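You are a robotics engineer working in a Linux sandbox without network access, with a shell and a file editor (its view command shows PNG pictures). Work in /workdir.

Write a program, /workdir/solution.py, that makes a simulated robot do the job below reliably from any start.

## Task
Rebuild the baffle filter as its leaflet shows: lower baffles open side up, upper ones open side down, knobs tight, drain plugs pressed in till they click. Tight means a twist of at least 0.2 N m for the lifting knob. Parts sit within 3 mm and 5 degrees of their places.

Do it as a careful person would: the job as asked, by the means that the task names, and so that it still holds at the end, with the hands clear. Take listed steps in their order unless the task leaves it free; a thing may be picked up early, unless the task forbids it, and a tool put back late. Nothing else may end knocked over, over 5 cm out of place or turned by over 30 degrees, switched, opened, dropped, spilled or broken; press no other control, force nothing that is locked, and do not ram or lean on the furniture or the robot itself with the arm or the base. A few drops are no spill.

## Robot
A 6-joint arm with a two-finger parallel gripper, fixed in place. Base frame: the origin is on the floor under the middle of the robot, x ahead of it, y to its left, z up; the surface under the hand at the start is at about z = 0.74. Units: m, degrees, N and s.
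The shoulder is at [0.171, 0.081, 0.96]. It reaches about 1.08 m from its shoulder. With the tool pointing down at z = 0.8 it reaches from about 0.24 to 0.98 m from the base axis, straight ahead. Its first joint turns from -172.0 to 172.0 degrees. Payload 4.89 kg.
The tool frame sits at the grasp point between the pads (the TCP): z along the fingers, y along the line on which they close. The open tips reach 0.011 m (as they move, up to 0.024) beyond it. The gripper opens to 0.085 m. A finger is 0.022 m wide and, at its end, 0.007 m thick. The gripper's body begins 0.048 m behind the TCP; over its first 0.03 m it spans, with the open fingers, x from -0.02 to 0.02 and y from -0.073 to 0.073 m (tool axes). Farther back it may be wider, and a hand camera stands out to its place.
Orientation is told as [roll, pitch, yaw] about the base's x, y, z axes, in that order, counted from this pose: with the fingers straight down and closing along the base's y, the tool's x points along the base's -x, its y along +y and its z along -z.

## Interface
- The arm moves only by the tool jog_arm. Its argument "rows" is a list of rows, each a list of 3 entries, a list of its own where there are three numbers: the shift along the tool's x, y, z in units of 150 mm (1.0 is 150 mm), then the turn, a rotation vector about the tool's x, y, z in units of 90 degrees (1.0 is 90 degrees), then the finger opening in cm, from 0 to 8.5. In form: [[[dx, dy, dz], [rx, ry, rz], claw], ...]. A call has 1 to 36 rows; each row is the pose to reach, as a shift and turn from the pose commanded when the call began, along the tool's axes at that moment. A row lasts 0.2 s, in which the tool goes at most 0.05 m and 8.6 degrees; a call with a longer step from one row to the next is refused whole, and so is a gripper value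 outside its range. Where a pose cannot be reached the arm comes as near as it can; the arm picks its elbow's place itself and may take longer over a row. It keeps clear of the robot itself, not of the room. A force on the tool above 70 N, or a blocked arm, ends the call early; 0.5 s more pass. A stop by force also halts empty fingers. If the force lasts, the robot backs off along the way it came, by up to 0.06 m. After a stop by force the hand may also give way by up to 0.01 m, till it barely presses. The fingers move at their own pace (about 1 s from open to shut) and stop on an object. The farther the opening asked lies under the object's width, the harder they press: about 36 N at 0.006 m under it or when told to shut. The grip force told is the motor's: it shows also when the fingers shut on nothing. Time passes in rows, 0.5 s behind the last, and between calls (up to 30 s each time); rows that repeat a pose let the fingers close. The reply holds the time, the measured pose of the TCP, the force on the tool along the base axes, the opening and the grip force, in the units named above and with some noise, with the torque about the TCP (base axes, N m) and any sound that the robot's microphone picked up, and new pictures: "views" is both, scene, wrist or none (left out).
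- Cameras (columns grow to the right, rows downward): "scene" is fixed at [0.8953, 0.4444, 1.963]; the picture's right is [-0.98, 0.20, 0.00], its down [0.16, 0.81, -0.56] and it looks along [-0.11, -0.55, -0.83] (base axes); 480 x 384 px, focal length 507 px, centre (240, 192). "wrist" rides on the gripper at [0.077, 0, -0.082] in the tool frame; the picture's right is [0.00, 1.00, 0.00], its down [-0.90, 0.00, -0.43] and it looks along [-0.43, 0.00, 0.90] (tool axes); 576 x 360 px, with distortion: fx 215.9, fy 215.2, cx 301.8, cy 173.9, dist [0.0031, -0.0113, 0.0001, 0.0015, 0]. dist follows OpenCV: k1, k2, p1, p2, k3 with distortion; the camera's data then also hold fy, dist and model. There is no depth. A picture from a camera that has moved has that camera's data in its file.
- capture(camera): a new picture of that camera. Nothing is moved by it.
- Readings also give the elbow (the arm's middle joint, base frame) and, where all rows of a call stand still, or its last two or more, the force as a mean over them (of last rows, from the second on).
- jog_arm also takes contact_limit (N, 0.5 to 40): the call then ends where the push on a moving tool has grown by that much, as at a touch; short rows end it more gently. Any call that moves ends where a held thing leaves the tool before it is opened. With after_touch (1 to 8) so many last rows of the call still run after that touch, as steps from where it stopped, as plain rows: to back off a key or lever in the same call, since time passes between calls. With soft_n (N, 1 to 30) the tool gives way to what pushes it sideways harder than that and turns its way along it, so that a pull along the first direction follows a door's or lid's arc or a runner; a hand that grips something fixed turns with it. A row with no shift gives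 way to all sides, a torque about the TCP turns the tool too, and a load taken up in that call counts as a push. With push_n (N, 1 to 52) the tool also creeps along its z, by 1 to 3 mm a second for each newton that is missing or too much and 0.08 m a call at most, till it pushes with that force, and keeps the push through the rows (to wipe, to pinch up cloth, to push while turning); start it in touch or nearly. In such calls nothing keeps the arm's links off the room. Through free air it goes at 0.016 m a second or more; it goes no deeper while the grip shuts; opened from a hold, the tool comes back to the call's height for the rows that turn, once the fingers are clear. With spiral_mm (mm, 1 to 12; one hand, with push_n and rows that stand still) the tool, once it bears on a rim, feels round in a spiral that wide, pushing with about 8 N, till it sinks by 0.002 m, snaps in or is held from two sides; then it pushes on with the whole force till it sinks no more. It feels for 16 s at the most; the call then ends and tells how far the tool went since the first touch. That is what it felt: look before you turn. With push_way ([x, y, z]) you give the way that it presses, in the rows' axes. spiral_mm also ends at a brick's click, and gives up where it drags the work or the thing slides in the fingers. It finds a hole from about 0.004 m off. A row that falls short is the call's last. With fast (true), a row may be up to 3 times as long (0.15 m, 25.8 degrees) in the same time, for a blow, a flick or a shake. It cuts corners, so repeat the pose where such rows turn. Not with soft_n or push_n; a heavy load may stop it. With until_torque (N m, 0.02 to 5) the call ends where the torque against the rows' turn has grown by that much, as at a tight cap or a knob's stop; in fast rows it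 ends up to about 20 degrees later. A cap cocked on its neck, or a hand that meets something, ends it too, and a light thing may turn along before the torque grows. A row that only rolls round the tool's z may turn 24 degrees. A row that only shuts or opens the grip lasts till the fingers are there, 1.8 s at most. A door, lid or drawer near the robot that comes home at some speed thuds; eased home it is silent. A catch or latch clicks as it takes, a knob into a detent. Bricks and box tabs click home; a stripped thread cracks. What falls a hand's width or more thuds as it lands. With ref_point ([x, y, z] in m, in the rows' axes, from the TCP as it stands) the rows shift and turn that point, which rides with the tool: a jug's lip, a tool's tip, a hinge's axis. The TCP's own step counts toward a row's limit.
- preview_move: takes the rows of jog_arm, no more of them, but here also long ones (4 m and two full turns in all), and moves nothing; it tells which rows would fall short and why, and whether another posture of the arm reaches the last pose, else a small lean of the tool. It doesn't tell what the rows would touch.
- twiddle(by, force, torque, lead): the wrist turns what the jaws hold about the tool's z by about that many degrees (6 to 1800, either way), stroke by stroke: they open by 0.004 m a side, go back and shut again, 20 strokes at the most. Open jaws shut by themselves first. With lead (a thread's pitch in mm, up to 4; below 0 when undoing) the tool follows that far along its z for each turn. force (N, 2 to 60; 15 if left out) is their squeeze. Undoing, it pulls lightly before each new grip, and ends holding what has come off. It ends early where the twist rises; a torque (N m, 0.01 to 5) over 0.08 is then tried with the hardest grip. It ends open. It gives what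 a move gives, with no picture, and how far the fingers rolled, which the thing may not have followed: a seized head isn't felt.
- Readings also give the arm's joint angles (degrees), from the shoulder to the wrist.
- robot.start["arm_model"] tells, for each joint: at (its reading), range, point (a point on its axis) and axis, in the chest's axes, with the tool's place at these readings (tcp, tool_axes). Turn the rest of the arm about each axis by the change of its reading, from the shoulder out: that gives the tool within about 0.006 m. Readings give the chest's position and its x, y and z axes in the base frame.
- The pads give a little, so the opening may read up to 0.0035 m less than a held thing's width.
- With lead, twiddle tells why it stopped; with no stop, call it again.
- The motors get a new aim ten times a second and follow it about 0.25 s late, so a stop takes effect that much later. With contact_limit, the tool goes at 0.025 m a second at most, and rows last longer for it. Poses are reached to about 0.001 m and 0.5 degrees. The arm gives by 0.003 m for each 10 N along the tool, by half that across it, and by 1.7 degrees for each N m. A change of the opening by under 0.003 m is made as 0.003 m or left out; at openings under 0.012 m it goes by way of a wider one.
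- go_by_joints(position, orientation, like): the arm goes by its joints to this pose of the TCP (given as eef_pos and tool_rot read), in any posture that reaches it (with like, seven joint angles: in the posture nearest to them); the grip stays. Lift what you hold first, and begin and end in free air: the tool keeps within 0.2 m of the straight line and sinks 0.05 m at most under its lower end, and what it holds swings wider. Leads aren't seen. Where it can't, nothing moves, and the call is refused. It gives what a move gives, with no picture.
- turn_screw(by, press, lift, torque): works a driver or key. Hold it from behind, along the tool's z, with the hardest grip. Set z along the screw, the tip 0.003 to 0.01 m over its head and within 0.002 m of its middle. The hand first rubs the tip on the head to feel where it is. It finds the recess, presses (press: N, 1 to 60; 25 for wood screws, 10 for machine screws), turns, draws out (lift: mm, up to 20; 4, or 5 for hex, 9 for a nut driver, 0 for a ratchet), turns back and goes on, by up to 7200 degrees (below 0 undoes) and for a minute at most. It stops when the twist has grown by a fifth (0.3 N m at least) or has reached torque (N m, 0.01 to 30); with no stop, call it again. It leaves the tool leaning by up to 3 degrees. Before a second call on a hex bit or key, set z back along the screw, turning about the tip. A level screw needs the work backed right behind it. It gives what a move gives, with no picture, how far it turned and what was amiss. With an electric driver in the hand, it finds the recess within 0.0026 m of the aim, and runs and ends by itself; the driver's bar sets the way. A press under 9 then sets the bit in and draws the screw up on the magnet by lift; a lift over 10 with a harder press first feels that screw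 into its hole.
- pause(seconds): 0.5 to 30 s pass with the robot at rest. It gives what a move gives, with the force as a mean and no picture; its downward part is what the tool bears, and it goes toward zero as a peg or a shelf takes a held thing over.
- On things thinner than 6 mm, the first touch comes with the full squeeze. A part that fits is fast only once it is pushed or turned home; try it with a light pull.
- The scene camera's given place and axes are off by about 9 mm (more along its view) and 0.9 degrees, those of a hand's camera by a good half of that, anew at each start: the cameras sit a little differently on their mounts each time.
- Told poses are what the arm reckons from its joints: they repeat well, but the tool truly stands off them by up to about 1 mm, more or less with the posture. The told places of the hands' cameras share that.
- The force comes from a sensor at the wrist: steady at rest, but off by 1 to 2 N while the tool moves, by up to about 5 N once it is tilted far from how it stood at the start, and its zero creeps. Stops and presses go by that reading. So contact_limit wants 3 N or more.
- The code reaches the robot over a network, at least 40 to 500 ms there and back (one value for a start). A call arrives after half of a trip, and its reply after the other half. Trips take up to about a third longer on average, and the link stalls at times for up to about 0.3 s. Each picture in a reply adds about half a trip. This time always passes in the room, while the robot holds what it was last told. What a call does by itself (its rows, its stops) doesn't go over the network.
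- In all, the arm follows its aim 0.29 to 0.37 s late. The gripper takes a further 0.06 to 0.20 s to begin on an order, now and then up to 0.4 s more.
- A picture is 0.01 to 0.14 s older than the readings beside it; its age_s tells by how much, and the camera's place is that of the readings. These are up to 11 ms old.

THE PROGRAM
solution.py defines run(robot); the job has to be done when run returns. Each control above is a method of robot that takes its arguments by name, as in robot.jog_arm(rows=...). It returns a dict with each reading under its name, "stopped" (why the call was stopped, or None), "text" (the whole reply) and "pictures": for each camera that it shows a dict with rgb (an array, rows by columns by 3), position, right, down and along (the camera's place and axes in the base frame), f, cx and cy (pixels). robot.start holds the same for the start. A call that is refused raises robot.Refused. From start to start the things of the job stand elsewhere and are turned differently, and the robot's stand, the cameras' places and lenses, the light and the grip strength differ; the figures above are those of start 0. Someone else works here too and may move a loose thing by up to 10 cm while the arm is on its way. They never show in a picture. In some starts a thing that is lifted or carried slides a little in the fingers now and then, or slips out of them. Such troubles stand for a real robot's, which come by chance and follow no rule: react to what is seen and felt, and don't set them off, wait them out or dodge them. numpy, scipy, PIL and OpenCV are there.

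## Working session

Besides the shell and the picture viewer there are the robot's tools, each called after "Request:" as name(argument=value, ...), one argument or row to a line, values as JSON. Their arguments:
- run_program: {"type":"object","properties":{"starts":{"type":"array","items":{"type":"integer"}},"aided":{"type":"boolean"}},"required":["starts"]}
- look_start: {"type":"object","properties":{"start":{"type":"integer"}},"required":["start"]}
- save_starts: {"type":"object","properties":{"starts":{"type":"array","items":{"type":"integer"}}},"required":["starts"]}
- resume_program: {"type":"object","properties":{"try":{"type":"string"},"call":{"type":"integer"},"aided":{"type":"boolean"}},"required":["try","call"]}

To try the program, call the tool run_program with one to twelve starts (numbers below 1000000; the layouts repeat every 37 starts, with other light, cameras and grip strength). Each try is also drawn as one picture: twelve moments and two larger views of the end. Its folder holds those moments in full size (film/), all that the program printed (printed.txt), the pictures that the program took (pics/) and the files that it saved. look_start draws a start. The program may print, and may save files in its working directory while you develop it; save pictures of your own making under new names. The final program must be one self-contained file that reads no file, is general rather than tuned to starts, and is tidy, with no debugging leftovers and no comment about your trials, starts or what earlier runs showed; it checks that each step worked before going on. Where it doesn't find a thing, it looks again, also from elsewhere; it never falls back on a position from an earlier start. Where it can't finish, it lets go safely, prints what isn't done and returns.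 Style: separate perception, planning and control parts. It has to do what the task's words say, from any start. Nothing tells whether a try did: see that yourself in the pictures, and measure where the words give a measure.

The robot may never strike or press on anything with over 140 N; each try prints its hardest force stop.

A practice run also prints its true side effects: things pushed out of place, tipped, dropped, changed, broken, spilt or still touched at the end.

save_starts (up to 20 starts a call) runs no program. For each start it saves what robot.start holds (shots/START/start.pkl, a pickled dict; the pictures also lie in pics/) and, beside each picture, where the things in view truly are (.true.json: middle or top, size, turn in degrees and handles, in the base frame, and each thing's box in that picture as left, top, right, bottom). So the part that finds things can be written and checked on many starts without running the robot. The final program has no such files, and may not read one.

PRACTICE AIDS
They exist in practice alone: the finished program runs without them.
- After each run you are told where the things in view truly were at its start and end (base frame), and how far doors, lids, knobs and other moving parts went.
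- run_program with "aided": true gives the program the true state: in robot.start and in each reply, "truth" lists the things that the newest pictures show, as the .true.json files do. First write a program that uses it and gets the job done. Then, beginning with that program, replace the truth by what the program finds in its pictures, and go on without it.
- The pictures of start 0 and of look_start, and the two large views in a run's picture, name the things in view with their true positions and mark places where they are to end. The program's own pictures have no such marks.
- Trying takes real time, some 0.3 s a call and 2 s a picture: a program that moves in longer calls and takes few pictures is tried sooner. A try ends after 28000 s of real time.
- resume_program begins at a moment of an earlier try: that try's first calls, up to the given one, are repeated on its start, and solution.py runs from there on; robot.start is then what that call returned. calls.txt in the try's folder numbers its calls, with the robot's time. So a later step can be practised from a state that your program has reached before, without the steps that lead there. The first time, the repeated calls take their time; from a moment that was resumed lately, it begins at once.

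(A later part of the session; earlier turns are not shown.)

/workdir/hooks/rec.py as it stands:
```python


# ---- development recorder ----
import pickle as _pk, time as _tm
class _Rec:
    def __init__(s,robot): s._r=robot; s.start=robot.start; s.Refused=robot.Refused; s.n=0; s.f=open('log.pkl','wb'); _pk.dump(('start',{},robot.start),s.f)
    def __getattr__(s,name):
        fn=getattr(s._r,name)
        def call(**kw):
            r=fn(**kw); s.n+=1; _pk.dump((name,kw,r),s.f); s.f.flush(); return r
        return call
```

```bash
cd /workdir && ls -la . src hooks runs && wc -l src/*.py && cat build.sh && cat src/a_geometry.py
```

```text
.:
total 428
drwxr-xr-x  9 agent agent   4096 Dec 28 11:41 .
drwxr-xr-x 22 root  root    4096 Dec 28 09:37 ..
-rwxr-xr-x  1 agent agent    182 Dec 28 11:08 build.sh
-rw-r--r--  1 agent agent    176 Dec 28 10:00 corr5.npy
-rw-r--r--  1 agent agent   2133 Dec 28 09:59 dimframe.py
-rw-r--r--  1 agent agent   3258 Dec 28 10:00 dimparts.py
-rw-r--r--  1 agent agent   3477 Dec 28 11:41 dv.py
-rw-r--r--  1 agent agent   1763 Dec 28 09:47 explore_base.py
-rw-r--r--  1 agent agent   5424 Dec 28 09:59 fitlib.py
-rw-r--r--  1 agent agent   1144 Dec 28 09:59 framefit.pkl
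-rw-r--r--  1 agent agent   1144 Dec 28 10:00 framefit2.pkl
-rw-r--r--  1 agent agent   1610 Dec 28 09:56 geo.py
drwxr-xr-x  2 agent agent   4096 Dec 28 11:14 hooks
-rw-r--r--  1 agent agent 207488 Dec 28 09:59 mask5.npy
-rw-r--r--  1 agent agent    811 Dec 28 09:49 mont.py
drwxr-xr-x  2 agent agent   4096 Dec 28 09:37 pics
-rw-r--r--  1 agent agent  68806 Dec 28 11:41 prog.py
drwxr-xr-x 21 agent agent   4096 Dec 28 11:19 runs
drwxr-xr-x 39 agent agent   4096 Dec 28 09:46 shots
-rw-r--r--  1 agent agent  47218 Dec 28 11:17 solution.py
drwxr-xr-x  2 agent agent   4096 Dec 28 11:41 src
drwxr-xr-x  3 agent agent   4096 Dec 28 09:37 start0
-rw-r--r--  1 agent agent    623 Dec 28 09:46 stats.py
-rw-r--r--  1 agent agent   1891 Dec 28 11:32 t.py
-rw-r--r--  1 agent agent    743 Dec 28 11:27 t2.py
-rw-r--r--  1 agent agent   1902 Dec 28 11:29 t3.py
-rw-r--r--  1 agent agent   1685 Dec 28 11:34 t4.py
-rw-r--r--  1 agent agent   1723 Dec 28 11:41 tp.py
drwxr-xr-x  2 agent agent   4096 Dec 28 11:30 v

hooks:
total 16
drwxr-xr-x 2 agent agent 4096 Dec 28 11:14 .
drwxr-xr-x 9 agent agent 4096 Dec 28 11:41 ..
-rw-r--r-- 1 agent agent  422 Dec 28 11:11 rec.py
-rw-r--r-- 1 agent agent 2462 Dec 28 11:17 survey.py

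runs:
total 84
drwxr-xr-x 21 agent agent 4096 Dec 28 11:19 .
drwxr-xr-x  9 agent agent 4096 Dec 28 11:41 ..
drwxr-xr-x  3 agent agent 4096 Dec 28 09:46 003_start9
drwxr-xr-x  4 agent agent 4096 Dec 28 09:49 004_start5
drwxr-xr-x  4 agent agent 4096 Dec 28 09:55 005_start5
drwxr-xr-x  4 agent agent 4096 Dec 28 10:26 006_start42
drwxr-xr-x  4 agent agent 4096 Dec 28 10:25 006_start5
drwxr-xr-x  4 agent agent 4096 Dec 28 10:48 007_start5
drwxr-xr-x  4 agent agent 4096 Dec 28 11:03 008_start5
drwxr-xr-x  4 agent agent 4096 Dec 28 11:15 009_start0
drwxr-xr-x  4 agent agent 4096 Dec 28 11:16 009_start2
drwxr-xr-x  4 agent agent 4096 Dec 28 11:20 010_start40
drwxr-xr-x  4 agent agent 4096 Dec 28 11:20 010_start41
drwxr-xr-x  4 agent agent 4096 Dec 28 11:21 010_start43
drwxr-xr-x  4 agent agent 4096 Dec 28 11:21 010_start45
drwxr-xr-x  4 agent agent 4096 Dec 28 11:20 010_start48
drwxr-xr-x  4 agent agent 4096 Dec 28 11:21 010_start54
drwxr-xr-x  4 agent agent 4096 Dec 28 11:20 010_start59
drwxr-xr-x  4 agent agent 4096 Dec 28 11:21 010_start65
drwxr-xr-x  4 agent agent 4096 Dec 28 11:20 010_start66
drwxr-xr-x  4 agent agent 4096 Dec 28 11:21 010_start69

src:
total 96
drwxr-xr-x 2 agent agent  4096 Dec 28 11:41 .
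drwxr-xr-x 9 agent agent  4096 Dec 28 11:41 ..
-rw-r--r-- 1 agent agent 12724 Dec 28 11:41 a_geometry.py
-rw-r--r-- 1 agent agent 13116 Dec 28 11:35 b_view.py
-rw-r--r-- 1 agent agent  4854 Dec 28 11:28 c_bench.py
-rw-r--r-- 1 agent agent  9335 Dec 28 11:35 d_parts.py
-rw-r--r-- 1 agent agent 11914 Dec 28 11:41 g_space.py
-rw-r--r-- 1 agent agent 12426 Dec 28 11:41 h_moves.py
-rw-r--r-- 1 agent agent  4437 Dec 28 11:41 m_control.py
  297 src/a_geometry.py
  275 src/b_view.py
   88 src/c_bench.py
  193 src/d_parts.py
  230 src/g_space.py
  230 src/h_moves.py
  102 src/m_control.py
 1415 total
#!/bin/bash
cd /workdir; cat src/[a-y]_*.py > prog.py
if [ "$1" = final ]; then cp prog.py solution.py; elif [ -n "$1" ]; then cat prog.py hooks/rec.py hooks/$1.py > solution.py; fi
"""Rebuilds the baffle filter: lower baffles, upper baffles, keeper bars, knobs, plugs.

The file has five parts:
  Geometry    rigid poses and the shapes of the parts, the bench and the hand
  Perception  finding the bench, the frame and the parts by fitting their edges to pictures
  Planning    reach, clearance, grasps, places to set a part down and ways between them
  Control     the calls to the robot
  Job         the steps of the leaflet, each checked before the next

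Lengths are in metres and angles in degrees; shapes are drawn in millimetres.
A pose is a 4 x 4 matrix in the base frame unless its name says otherwise.
"""
from collections import namedtuple
from dataclasses import dataclass, replace
from functools import cached_property, lru_cache
from itertools import product

import cv2
import numpy as np
from scipy.optimize import linprog
from scipy.spatial import ConvexHull
from scipy.spatial.transform import Rotation

# =====================================================================================
# Geometry
# =====================================================================================

MM = 0.001
UP = np.array([0.0, 0.0, 1.0])
FINGERS_DOWN = np.diag([-1.0, 1.0, -1.0, 1.0])


def make_pose(position=(0, 0, 0), axes=np.eye(3)):
    """A pose, or a stack of poses, from positions and axes."""
    position, axes = np.asarray(position, float), np.asarray(axes, float)
    pose = np.zeros(np.broadcast_shapes(position.shape[:-1], axes.shape[:-2]) + (4, 4))
    pose[..., :3, :3], pose[..., :3, 3], pose[..., 3, 3] = axes, position, 1
    return pose


def shift(x=0.0, y=0.0, z=0.0):
    return make_pose(np.stack(np.broadcast_arrays(x, y, z), -1))


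def spin(axis, degrees):
    vector = np.multiply.outer(degrees, np.eye(3)["xyz".index(axis)])
    return make_pose(axes=Rotation.from_rotvec(vector, degrees=True).as_matrix())


def inverse(pose):
    return np.linalg.inv(pose)


def carry(pose, points):
    """Points given in a pose's own axes, told in the axes that the pose is given in."""
    return np.asarray(points) @ pose[:3, :3].T + pose[:3, 3]


def unit(vectors):
    return vectors / np.maximum(np.linalg.norm(vectors, axis=-1, keepdims=True), 1e-12)


def dot(a, b):
    return (a * b).sum(-1)


def angle_between(a, b):
    return np.degrees(np.arccos(np.clip(dot(unit(a), unit(b)), -1, 1)))


def distance(a, b):
    return np.linalg.norm(a[..., :3, 3] - b[..., :3, 3], axis=-1)


def turn_between(a, b):
    cosine = (np.einsum("...ij,...ij", a[..., :3, :3], b[..., :3, :3]) - 1) / 2
    return np.degrees(np.arccos(np.clip(cosine, -1, 1)))


def heading(pose):
    """The direction of a pose's x axis about the vertical."""
    return np.degrees(np.arctan2(pose[1, 0], pose[0, 0]))


def tool_pose(reading):
    axes = Rotation.from_euler("xyz", reading["tool_rot"], degrees=True).as_matrix()
    return make_pose(reading["eef_pos"], axes) @ FINGERS_DOWN


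def nudged(pose, step):
    """The pose shifted by step[:3] and turned about its origin by step[3:] (radians)."""
    return make_pose(pose[:3, 3] + step[:3], Rotation.from_rotvec(step[3:]).as_matrix() @ pose[:3, :3])


def raised(pose, height):
    return shift(z=height) @ pose


def step_between(start, goal):
    """The step that nudges one pose into another."""
    turn = Rotation.from_matrix(goal[:3, :3] @ start[:3, :3].T).as_rotvec()
    return np.r_[goal[:3, 3] - start[:3, 3], turn]


def aligning(a, b):
    """The least rotation that brings direction a onto direction b."""
    return Rotation.from_rotvec(unit(np.cross(a, b)) * angle_between(a, b), degrees=True).as_matrix()


def level_grid(xs, ys):
    """Points that span a level rectangle."""
    return np.array([(x, y, 0) for x in np.linspace(*xs, 5) for y in np.linspace(*ys, 5)])


def box(x0, x1, y0, y1, z0, z1):
    return np.array(list(product((x0, x1), (y0, y1), (z0, z1))), float)


def turned(profile, x=0.0, y=0.0, sides=20):
    """Corners of a body turned about an upright axis, from its (radius, height) profile."""
    angles = np.arange(sides) * 2 * np.pi / sides
    return np.array([(x + r * np.cos(a), y + r * np.sin(a), z) for r, z in profile for a in angles])


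def with_twins(solids):
    """The solids and their copies, half a turn about z."""
    return [np.array(solid, float) * sign for solid in solids for sign in ((1, 1, 1), (-1, -1, 1))]


class Shape:
    """A union of convex solids, with sample points along the edges that a camera can see.

    Holes are drawn as solids too; they show their rim and hide nothing.
    """

    def __init__(self, solids, holes=(), spacing=1.5):
        pieces = [self._sample(np.asarray(corners) * MM, spacing * MM) for corners in (*solids, *holes)]
        bodies = pieces[:len(solids)]
        self.corners = [np.asarray(corners) * MM for corners in solids]
        self.outlines = [np.vstack([corners, edges[:, 0]]) for corners, (_, edges) in zip(self.corners, bodies)]
        self.planes = np.vstack([planes for planes, _ in bodies]).astype(np.float32)
        self.first_planes = np.cumsum([0] + [len(planes) for planes, _ in bodies[:-1]])
        edges = [edges[~self._flush(edges)] for _, edges in bodies]
        for _, rim in pieces[len(solids):]:
            edges.append(rim[(np.abs(rim[:, 2:, 2]) > 0.99).any(1)])
        self.points, self.tangents, self.normals_a, self.normals_b = np.vstack(edges).transpose(1, 0, 2)
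        self.creased = dot(self.normals_a, self.normals_b) < 0.85
        self.size = np.ptp(np.vstack(self.corners), axis=0)

    @staticmethod
    def _sample(corners, spacing):
        """The faces of a convex solid, and (point, tangent, normal, normal) along its edges."""
        hull = ConvexHull(corners)
        face = (hull.equations[:, :3] @ hull.equations[:, :3].T > 0.9995).argmax(1)
        samples = []
        for i, neighbours in enumerate(hull.neighbors):
            for opposite, j in enumerate(neighbours):
                if j > i and face[i] != face[j]:
                    a, b = corners[np.delete(hull.simplices[i], opposite)]
                    count = max(1, round((np.linalg.norm(b - a) / spacing) ** 0.7))
                    rest = (unit(b - a), hull.equations[i, :3], hull.equations[j, :3])
                    samples += [(a + (b - a) * (k + 0.5) / count, *rest) for k in range(count)]
        return hull.equations[np.unique(face)], np.array(samples)

    def _flush(self, edges):
        """Which edge samples lie where two solids run smoothly into each other."""
        points, _, a, b = edges.transpose(1, 0, 2)
        flush = np.zeros(len(points), bool)
        for normal, other in ((a, b), (b, a)):
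            outward = unit(other - normal * dot(normal, other)[:, None]) * 0.2 * MM
            above = points + normal * 0.05 * MM
            flush |= self.contains(above - outward) & ~self.contains(above + outward)
        return flush

    def contains(self, points):
        heights = points @ self.planes[:, :3].T + self.planes[:, 3]
        return (np.maximum.reduceat(heights, self.first_planes, axis=1) < 0).any(1)

    def hides(self, points, eye):
        """Which points this shape hides from the eye; both are in the shape's own axes."""
        normals, offsets = self.planes[:, :3].T, self.planes[:, 3] + 0.03 * MM
        near = (points + unit(eye - points) * 0.3 * MM).astype(np.float32) @ normals + offsets
        fall = near - (eye.astype(np.float32) @ normals + offsets)
        crossing = near / np.where(np.abs(fall) < 1e-9, 1e-9, fall)
        enters = np.maximum.reduceat(np.where(fall > -1e-9, crossing, 0), self.first_planes, axis=1)
        leaves = np.minimum.reduceat(np.where(fall > -1e-9, 1, crossing), self.first_planes, axis=1)
        return (np.maximum(enters, 0) < np.minimum(leaves, 1)).any(1)

    def visible(self, eye):
        """Indices of the edge samples that show as outlines or creases from the eye."""
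        a, b = (dot(eye - self.points, normals) > 0 for normals in (self.normals_a, self.normals_b))
        index = np.flatnonzero((a != b) | (self.creased & a))
        return index[~self.hides(self.points[index], eye)]


def frame_shape():
    """The frame: x along it, y across it, z up from its underside."""
    solids = [
        [(x, y, z) for x in (-164, 164) for y, z in ((86, 0), (102, 0), (102, 28), (88, 28), (86, 24))],
        box(-130.6, 130.6, 66, 86, 0, 6),
        [(x, y, z) for y in (-86, 86) for x, z in ((130.6, 0), (135, 0), (135, 22), (132.6, 22), (130.6, 16.5))],
        box(160.6, 164, -86, 86, 0, 22),
        box(135, 160.6, -86, 86, 0, 3),
        turned([(9.15, 3), (9.15, 22)], x=147.4),
        turned([(2.95, 28), (2.95, 50)], y=94, sides=10),
    ]
    for x in (-110, 110):
        solids.append(turned([(2.9, 28), (2.9, 40), (1.9, 42)], x, 94, sides=10))
    for x in range(-92, 93, 46):
        post, tab = ((7.15, 6), (7.15, 20), (5.15, 26)), ((2.7, 26), (1.3, 32))
        for start, profile in ((72, post), (79, tab)):
            solids.append([(x + side * w, y, z) for side in (-1, 1) for y in (start, 86) for w, z in profile])
    return Shape(with_twins(solids), with_twins([turned([(5.45, 19), (5.45, 22)], x=147.4)]), spacing=2.5)


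FRAME = frame_shape()

# The bench: x toward the leaflet, y to the left, z up from the middle of the mat's top.
MAT_SIZE = np.array([359, 878]) * MM
MAT_THICKNESS = 10 * MM
TABLE_HEIGHT = 0.74
TABLE_FRONT, BACK_WALL, RIGHT_WALL, TABLE_LEFT = -0.44, 0.374, -0.62, 0.60
TABLE_MIDDLE = np.array([TABLE_FRONT + BACK_WALL, RIGHT_WALL + TABLE_LEFT]) / 2
TABLE_SIZE = np.array([BACK_WALL - TABLE_FRONT, TABLE_LEFT - RIGHT_WALL])
MAT = Shape([box(-179.5, 179.5, -439, 439, -10, 0)])
HOLDERS = Shape([turned([(2.5, 0), (2.5, 9)], 148.5, y, sides=8) for y in (-226, -276)]
                + [turned([(7.5, 0), (7.5, 12)], 148.5, y, sides=12) for y in (-336, -386)])
LEAFLET_FOOT, LEAFLET_SIDES, LEAFLET_SLOPE = 0.192, (-0.255, 0.225), 1.83
LEAFLET = Shape([[(x, y, z) for y in (-255, 225) for x, z in ((192, -10), (330, 270), (374, 270), (374, -10))]], spacing=9)

Kind = namedtuple("Kind", "name count colour round shape")

# Each part has its origin where it is held, and z up as it finally sits; a baffle opens toward z.
BAFFLE = Kind("baffle", 11, "pale", False, Shape(
    with_twins([box(-85, 85, 13.7, 15, -7, 7), box(-85, 85, 3.25, 13.7, -7, -5.7)])
    + [box(-77, 77, -3.25, 3.25, -7, -5.7)]))
BAR = Kind("keeper bar", 2, "dark", False, Shape(
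    [box(-128, 128, -14.8, 14.8, -5.4, 5.4)],
    [turned([(3.65, 2), (3.65, 5.4)], x, 7.7, sides=16) for x in (-110, 0, 110)]))
KNOB = Kind("knob", 2, "dark", True, Shape(
    [turned([(11, -8.5), (13.7, -6), (13.7, 6), (11, 9)]), turned([(6.3, -18), (6.3, -8.5)])],
    [turned([(3.4, -18), (3.4, -15)], sides=16)]))
PLUG = Kind("drain plug", 2, "red", True, Shape(
    [turned([(7.9, -6.1), (7.9, 6.1)]), turned([(2.9, -15.2), (4.2, -13), (4.2, -6.1)])]))


@dataclass(eq=False)
class Thing:
    """Something with a shape at a pose. A loose part also keeps the views that it was measured in."""
    shape: Shape
    pose: np.ndarray
    kind: Kind = None
    views: tuple = ()

    @property
    def position(self):
        return self.pose[:3, 3]

    def hides(self, points, eye):
        into = inverse(self.pose)
        return self.shape.hides(carry(into, points), carry(into, eye))


FULLY_OPEN = 85 * MM


def tip_depth(opening):
    """How far the fingertips stand out beyond the TCP at this opening."""
    return np.sqrt(0.0575 ** 2 - (opening / 2 - 0.0057) ** 2) - 0.033


def finger_solids(opening):
    """Pads and linkages of both fingers in the tool's axes (mm)."""
    face, tip = opening / 2 / MM, tip_depth(opening) / MM
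    swing = np.arcsin(0.037 / 0.0575) - np.arcsin((opening / 2 - 0.0057) / 0.0575)
    knuckle = np.array([30.6 + 31.5 * np.cos(swing), -87.3 + 31.5 * np.sin(swing)])

    def slab(half_width, outline):
        return [(x, y, z) for x in (-half_width, half_width) for y, z in outline]

    return with_twins([
        box(-11, 11, face, face + 7.5, tip - 37.5, tip),
        slab(11, [(face + 7.5, tip - 16), (face + 13, tip - 22), (face + 15, tip - 40), (face, tip - 40)]),
        slab(14, [(face + 2, tip - 39), (face + 28, tip - 45), (knuckle[0] + 8, knuckle[1] + 3),
                  (knuckle[0] + 6, knuckle[1] - 8), (25, -90)]),
        slab(19.5, [(face + 1, tip - 43), (face + 12, tip - 39), (20, -80), (7, -76)]),
    ])


PALM = [box(-20, 20, -22, 22, -90, -48), turned([(34, -62), (41, -92), (41, -185)], sides=16)]
HAND_CAMERA = [box(56, 108, -24, 24, -118, -68), box(35, 70, -10, 10, -128, -95)]
HAND_BLOCK = [box(-66, -35, -20, 20, -132, -84)]


@lru_cache(maxsize=None)
def hand_shape(opening_mm):
    return Shape(finger_solids(opening_mm * MM) + PALM, spacing=6)
```

```bash
cd /workdir && cat src/b_view.py src/c_bench.py
```

```text
# =====================================================================================
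# Perception
# =====================================================================================

MAT_WARMTH, WOOD_WARMTH = -0.66, 0.52    # log(red / blue) of mat and table; the parts are near 0


def told_camera(picture):
    left, _, right = np.linalg.svd(np.stack([picture[axis] for axis in ("right", "down", "along")], 1))
    return make_pose(picture["position"], left @ right)


class View:
    """A picture with the pose of its camera. A wrist view also knows the hand in front of the lens."""

    def __init__(self, picture, camera, hand=None):
        self.rgb, self.camera, self.hand = picture["rgb"], camera, hand
        self.focal = np.array([picture["f"], picture.get("fy", picture["f"])])
        self.centre = np.array([picture["cx"], picture["cy"]]) - 0.5
        self.distortion = np.array(picture.get("dist", np.zeros(5)), float)
        self.hand_margin = 4

    @property
    def eye(self):
        return self.camera[:3, 3]

    def move_camera(self, camera, hand_margin=4):
        self.camera, self.hand_margin = camera, hand_margin
        self.__dict__.pop("clear", None)

    def project(self, points):
        """Pixels of points in the base frame; what the lens cannot see lands far outside."""
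        local = (points - self.eye) @ self.camera[:3, :3]
        depth = np.maximum(local[..., 2], 1e-4)
        x, y = local[..., 0] / depth, local[..., 1] / depth
        k1, k2, p1, p2, k3 = self.distortion
        r2 = x * x + y * y
        inner = np.minimum(r2, 3.5)
        gain = 1 + inner * (k1 + inner * (k2 + inner * k3))
        u = x * gain + 2 * p1 * x * y * inner / np.maximum(r2, 1e-12) + p2 * (inner + 2 * np.minimum(x * x, 3.5))
        v = y * gain + 2 * p2 * x * y * inner / np.maximum(r2, 1e-12) + p1 * (inner + 2 * np.minimum(y * y, 3.5))
        return np.clip(np.stack([u, v], -1) * self.focal + self.centre, -5000, 5000)

    def sample(self, image, pixels):
        """An image of this view's size, read at a table of pixels."""
        pixels = pixels.astype(np.float32)
        return cv2.remap(image, pixels[..., 0], pixels[..., 1], cv2.INTER_LINEAR)

    def shows(self, pixels):
        """Which pixels lie inside the picture and clear of the hand."""
        return self.sample(self.clear, pixels[None])[0] > 0.99 if len(pixels) else np.zeros(0, bool)

    def cover(self, solids, grow=0):
        """The mask of convex solids, each given by points on it."""
        mask = np.zeros(self.rgb.shape[:2], np.uint8)
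        for points in solids:
            points = points[(points - self.eye) @ self.camera[:3, 2] > 5 * MM]
            if len(points) > 2:
                hull = cv2.convexHull(np.round(self.project(points) * 8).astype(np.int32))
                cv2.fillConvexPoly(mask, hull, 1, shift=3)
        disc = cv2.getStructuringElement(cv2.MORPH_ELLIPSE, (2 * grow + 1, 2 * grow + 1))
        return cv2.dilate(mask, disc) > 0

    def silhouette(self, things, grow=0):
        return self.cover([carry(thing.pose, outline) for thing in things for outline in thing.shape.outlines], grow)

    @cached_property
    def clear(self):
        clear = np.zeros(self.rgb.shape[:2], np.float32)
        clear[3:-3, 3:-3] = 1
        if self.hand is not None:
            clear[self.silhouette([self.hand], self.hand_margin)] = 0
        return clear

    @cached_property
    def smooth(self):
        """The picture on a scale that gives dark and bright edges a like weight."""
        return 10 * np.sqrt(cv2.GaussianBlur(self.rgb.astype(np.float32), (0, 0), 0.7) + 10)

    @cached_property
    def grain(self):
        slope = np.linalg.norm(self.smooth[:, 1:] - self.smooth[:, :-1], axis=2)
        return float(np.median(slope))

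    @cached_property
    def slopes(self):
        """Products xx, 2xy and yy of the picture's slopes, in units of its grain."""
        x, y = (cv2.Sobel(self.smooth, -1, *order, scale=1 / 8 / self.grain) for order in ((1, 0), (0, 1)))
        return np.dstack([dot(x, x), 2 * dot(x, y), dot(y, y)])

    @cached_property
    def logs(self):
        return np.log(cv2.GaussianBlur(self.rgb.astype(np.float32), (0, 0), 0.9) + 6)

    @cached_property
    def warmth(self):
        """Red over blue with the colour cast taken out: -1 on the mat, 0 on grey, 1 on the table."""
        warmth = self.logs[..., 0] - self.logs[..., 2]
        few = warmth[::4, ::4]
        casts = np.r_[few[few < MAT_WARMTH / 2] - MAT_WARMTH, few[few > WOOD_WARMTH / 2] - WOOD_WARMTH, 0]
        warmth = warmth - np.median(casts)
        return warmth / np.where(warmth < 0, -MAT_WARMTH, WOOD_WARMTH)

    @cached_property
    def grey(self):
        """How surely each pixel is neither mat nor table (0 to 1)."""
        return np.clip((0.7 - np.abs(self.warmth)) / 0.35, 0, 1)

    @cached_property
    def red(self):
        """How surely each pixel is red (0 to 1)."""
        red, green, blue = self.logs.transpose(2, 0, 1)
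        return np.clip((red - green - np.abs(green - blue) - 0.15) / 0.3, 0, 1)

    @cached_property
    def contrast(self):
        """How much brighter each pixel is than the mat or table around it (log)."""
        light, ground = self.logs.mean(2), (1 - self.grey) * self.clear + 1e-4
        return light - cv2.blur(light * ground, (61, 61)) / cv2.blur(ground, (61, 61))

    @cached_property
    def solid_grey(self):
        """Grey without the thin seam between mat and table."""
        return cv2.morphologyEx(self.grey, cv2.MORPH_OPEN, np.ones((5, 5), np.uint8))

    @cached_property
    def pale(self):
        return self.solid_grey * np.clip((self.contrast + 0.45) / 0.25, 0, 1)

    @cached_property
    def dark(self):
        dull = self.solid_grey * np.clip((0.5 - self.contrast) / 0.25, 0, 1)
        return np.maximum(dull, np.clip((-self.contrast - 0.25) / 0.6, 0, 1)) * (1 - self.red)


# Edge samples of a shape (own axes) with the picture edges found next to them.
Matches = namedtuple("Matches", "points pixels normals strength")

# What is known of a pose beforehand: spreads of shift and turn along the given axes.
Prior = namedtuple("Prior", "pose axes shift turn")


def edges_in_sight(view, shape, pose, blockers):
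    """The edge samples that the view shows (own axes), their pixels and their directions in the picture."""
    index = shape.visible(carry(inverse(pose), view.eye))
    points = carry(pose, shape.points[index])
    pixels = view.project(points)
    along = view.project(points + shape.tangents[index] @ pose[:3, :3].T * 0.1 * MM) - pixels
    keep = np.flatnonzero(view.shows(pixels) & (np.linalg.norm(along, axis=1) > 0.01))
    for thing in blockers:
        keep = keep[~thing.hides(points[keep], view.eye)]
    return shape.points[index[keep]], pixels[keep], unit(along[keep])


def slide(view, shape, pose, span, stride, yaws=(0,), blockers=()):
    """The pose, shifted and turned in the level plane, that has the most picture edges under its own."""
    points, _, along = edges_in_sight(view, shape, pose, blockers)
    if not len(points):
        return pose
    every = len(points) // 400 + 1
    points, (x, y) = points[::every], along[::every].T
    steps = np.arange(-(span // stride), span // stride + 1) * stride
    poses = np.array([nudged(pose, np.array([0, 0, 0, 0, 0, yaw])) for yaw in np.radians(yaws)])
    poses = (shift(steps[:, None], steps).reshape(-1, 1, 4, 4) @ poses).reshape(-1, 4, 4)
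    pixels = view.project(points @ poses[:, :3, :3].transpose(0, 2, 1) + poses[:, None, :3, 3])
    across = np.sqrt(np.abs(dot(view.sample(view.slopes, pixels), np.stack([y * y, -x * y, x * x], -1))))
    return poses[(across / (across + 3)).sum(1).argmax()]


def match_edges(view, shape, pose, reach, blockers=()):
    """For each edge sample in sight, the most likely picture edge within reach (pixels) across it."""
    points, pixels, along = edges_in_sight(view, shape, pose, blockers)
    normals = along[:, ::-1] * (-1, 1)
    if not len(points):
        return Matches(points, pixels, normals, np.zeros(0))
    offsets = np.arange(-reach - 1, reach + 1.01, 0.5)
    across = pixels[:, None] + offsets[:, None] * normals[:, None]
    profile = sum(view.sample(view.smooth, across + side * along[:, None]) for side in (-1, 0, 1)) / 3
    slope = np.linalg.norm(profile[:, 2:] - profile[:, :-2], axis=2) / view.grain
    offsets, inner = offsets[2:-2], slope[:, 1:-1]
    peaks = (inner >= slope[:, :-2]) & (inner > slope[:, 2:])
    merit = peaks * np.sqrt(inner) * np.exp(-(offsets / reach) ** 2)
    best, rows = merit.argmax(1), np.arange(len(points))
    before, peak, after = (slope[rows, best + k] for k in range(3))
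    found = offsets[best] + 0.25 * np.clip((before - after) / np.minimum(before - 2 * peak + after, -1e-6), -1, 1)
    strength = np.clip((peak - 1.3) / 2, 0, 1) * (merit.max(1) > 0)
    return Matches(points, pixels + normals * found[:, None], normals, strength)


def edge_misses(view, matches, pose):
    """How far (pixels) each sample lies off its edge, and how that changes as the sample shifts."""
    points = carry(pose, matches.points)
    misses = dot(view.project(points) - matches.pixels, matches.normals)
    local = (points - view.eye) @ view.camera[:3, :3]
    pull = matches.normals * view.focal / local[:, 2:]
    slopes = np.c_[pull, -dot(pull, local[:, :2]) / local[:, 2]] @ view.camera[:3, :3].T
    return points, misses, slopes


def robust_weights(matches, misses, reach):
    return matches.strength / (1 + (3 * misses / reach) ** 2)


def prior_information(prior):
    axes = np.kron(np.eye(2), prior.axes)
    return axes @ np.diag(np.r_[np.array(prior.shift) * MM, np.radians(prior.turn)] ** -2.0) @ axes.T


def fit_pose(shape, views, prior, reaches=(4, 2.5, 1.5), blockers=(), start=None):
    """The pose that lays the shape's edges onto the pictures' edges."""
    pose, information = prior.pose if start is None else start, prior_information(prior)
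    for reach in reaches:
        found = [(view, match_edges(view, shape, pose, reach, blockers)) for view in views]
        for _ in range(3):
            normal, pull = information.copy(), information @ step_between(pose, prior.pose)
            for view, matches in found:
                points, misses, slopes = edge_misses(view, matches, pose)
                rows = np.c_[slopes, np.cross(points - pose[:3, 3], slopes)]
                weighted = rows.T * robust_weights(matches, misses, reach)
                normal, pull = normal + weighted @ rows, pull - weighted @ misses
            pose = nudged(pose, np.linalg.solve(normal, pull))
    return pose


def edge_support(view, shape, pose, blockers=()):
    """The edge samples in sight (own axes) and how well a picture edge bears each one out (0 to 1)."""
    matches = match_edges(view, shape, pose, 2, blockers)
    misses = edge_misses(view, matches, pose)[1]
    return matches.points, matches.strength * np.exp(-(misses / 1.1) ** 2)


class TopView:
    """A view redrawn as a map of one level plane."""

    def __init__(self, view, centre, half_size, cell):
        self.view, self.centre, self.cell = view, centre, cell
        x, y = (np.arange(-half, half, cell) for half in half_size)
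        self.local = np.stack(np.broadcast_arrays(x[None], y[:, None], 0.0), -1)
        self.points = carry(centre, self.local)
        self.pixels = view.project(self.points)
        self.seen = self.draw(view.clear) > 0.99

    def draw(self, image):
        return self.view.sample(image.astype(np.float32), self.pixels)

    def rectangle(self, size, yaw, radius):
        """A rectangle about the middle of a square stamp."""
        offsets = np.arange(-radius, radius + 1) * self.cell
        cos, sin = np.cos(np.radians(yaw)), np.sin(np.radians(yaw))
        along, across = offsets * cos + offsets[:, None] * sin, offsets[:, None] * cos - offsets * sin
        inside = np.minimum(size[0] / 2 - np.abs(along), size[1] / 2 - np.abs(across))
        return np.clip(inside / self.cell + 0.5, 0, 1).astype(np.float32)

    def search(self, evidence, layers, yaws):
        """Best score and yaw, cell by cell, of a stamp made of nested (size, weight) rectangles.

        Each weight is spread over the part of its rectangle that the one before leaves free.
        """
        radius = int(np.hypot(*layers[-1][0]) / 2 / self.cell) + 1
        best, best_yaw = np.full(evidence.shape, -np.inf), np.zeros(evidence.shape)
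        for yaw in yaws:
            stamp, inner = 0, 0
            for size, weight in layers:
                outer = self.rectangle(size, yaw, radius)
                stamp, inner = stamp + (outer - inner) * weight / (outer - inner).sum(), outer
            score = cv2.filter2D(evidence.astype(np.float32), -1, stamp, borderType=cv2.BORDER_CONSTANT)
            best_yaw[score > best] = yaw
            best = np.maximum(best, score)
        return best, best_yaw

    def best_pose(self, scores, yaws):
        cell = np.unravel_index(scores.argmax(), scores.shape)
        return self.centre @ shift(*self.local[cell]) @ spin("z", yaws[cell])


LEVEL = np.eye(3)


def level_prior(pose, height=0.05):
    """The prior for something that lies flat at a known height, anywhere near."""
    return Prior(pose, LEVEL, (50, 50, height), (0.01, 0.01, 10))


def mean_support(views, shape, pose, blockers=()):
    support = np.concatenate([edge_support(view, shape, pose, blockers)[1] for view in views])
    return support.mean() if len(support) >= 12 else 0.0


def find_bench(views, near, half_size, yaws):
    """The bench's pose from the blue mat, or None; its x points away from the robot."""
    maps = [TopView(view, near, half_size, 6 * MM) for view in views]
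    blue = np.clip(sum(top.draw(-top.view.warmth) * top.seen for top in maps), -1, 1)
    scores, best_yaws = maps[0].search(blue, [(MAT_SIZE, 1), (MAT_SIZE + 0.07, -1)], yaws)
    if scores.max() < 0.5:
        return None
    bench = maps[0].best_pose(scores, best_yaws)
    bench = fit_pose(MAT, views, level_prior(bench), (10, 6, 4, 2.5, 1.5))
    return bench if bench[:3, 0] @ bench[:3, 3] > 0 else bench @ spin("z", 180)


def find_frame(view, bench, loose=False):
    """The frame's pose from its grey ring, or None. Loose lets it take up the error of the camera's pose."""
    top = TopView(view, bench @ shift(z=14 * MM), (0.36, 0.42), 3 * MM)
    layers = [((0.250, 0.125), -0.3), ((0.328, 0.204), 1), ((0.362, 0.238), -0.7)]
    scores, yaws = top.search((top.draw(view.grey) - 0.4) * top.seen, layers, range(0, 180, 3))
    rough = top.best_pose(scores, yaws) @ shift(z=-14 * MM)
    fits = []
    for nearer in (-0.05, -0.025, 0, 0.025, 0.05) if loose else (0,):
        pose = shift(*(view.eye - rough[:3, 3]) * nearer) @ rough
        pose = slide(view, FRAME, pose, 18 * MM, 2 * MM, (-3, -1.5, 0, 1.5, 3))
        prior = Prior(pose, LEVEL, (50, 50, 10), (1, 1, 10)) if loose else level_prior(pose)
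        pose = fit_pose(FRAME, [view], prior, (4, 3, 2, 1.5))
        fits.append((mean_support([view], FRAME, pose), pose))
    support, pose = max(fits, key=lambda fit: fit[0])
    return pose if support > 0.48 else None


class WristCamera:
    """Turns replies into views, and measures how the camera really sits on the hand."""

    def __init__(self, start):
        self.told_mount = inverse(tool_pose(start)) @ told_camera(start["pictures"]["wrist"])
        self.mount, self.calibrated = self.told_mount, False

    def view(self, reply):
        picture = reply["pictures"]["wrist"]
        tool = make_pose(reply["eef_pos"], (told_camera(picture) @ inverse(self.told_mount))[:3, :3])
        hand = Thing(hand_shape(round(reply["gripper_width"] / MM)), tool)
        view = View(picture, tool @ self.mount, hand)
        view.hand_margin = 2 if self.calibrated else 20
        return view

    def calibrate(self, views, sightings):
        """Fit the mount and the frame's pose to views of the frame; sightings are its poses view by view."""
        first = sightings[0]
        twins = [min(pose, pose @ spin("z", 180), key=lambda p: -p[:3, 0] @ first[:3, 0]) for pose in sightings]
        frame = shift(first[0, 3], first[1, 3], TABLE_HEIGHT + MAT_THICKNESS) @ spin("z", heading(first))
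        priors = (level_prior(frame, height=0.3), Prior(self.told_mount, LEVEL, (8, 8, 8), (0.7, 0.7, 0.7)))
        information = np.zeros((12, 12))
        information[:6, :6], information[6:, 6:] = map(prior_information, priors)
        found = [match_edges(view, FRAME, pose, 1.5) for view, pose in zip(views, twins)]
        alone = [mean_support([view], FRAME, pose) for view, pose in zip(views, twins)]
        for reach in (60, 20, 6, 2.5, 1.5, 1.5):
            if reach < 3:
                found = [match_edges(view, FRAME, frame, reach) for view in views]
            for _ in range(2):
                normal = information.copy()
                pull = information @ np.r_[step_between(frame, priors[0].pose), step_between(self.mount, self.told_mount)]
                for view, matches in zip(views, found):
                    points, misses, slopes = edge_misses(view, matches, frame)
                    tool_axes = view.hand.pose[:3, :3]
                    rows = np.c_[slopes, np.cross(points - frame[:3, 3], slopes),
                                 -slopes @ tool_axes, -np.cross(points - view.eye, slopes) @ tool_axes]
                    weighted = rows.T * robust_weights(matches, misses, reach)
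                    normal, pull = normal + weighted @ rows, pull - weighted @ misses
                step = np.linalg.solve(normal, pull)
                frame, self.mount = nudged(frame, step[:6]), nudged(self.mount, step[6:])
                for view in views:
                    view.move_camera(view.hand.pose @ self.mount)
        self.calibrated = all(mean_support([view], FRAME, frame) > best - 0.07 for view, best in zip(views, alone))
        return frame if self.calibrated else None
```

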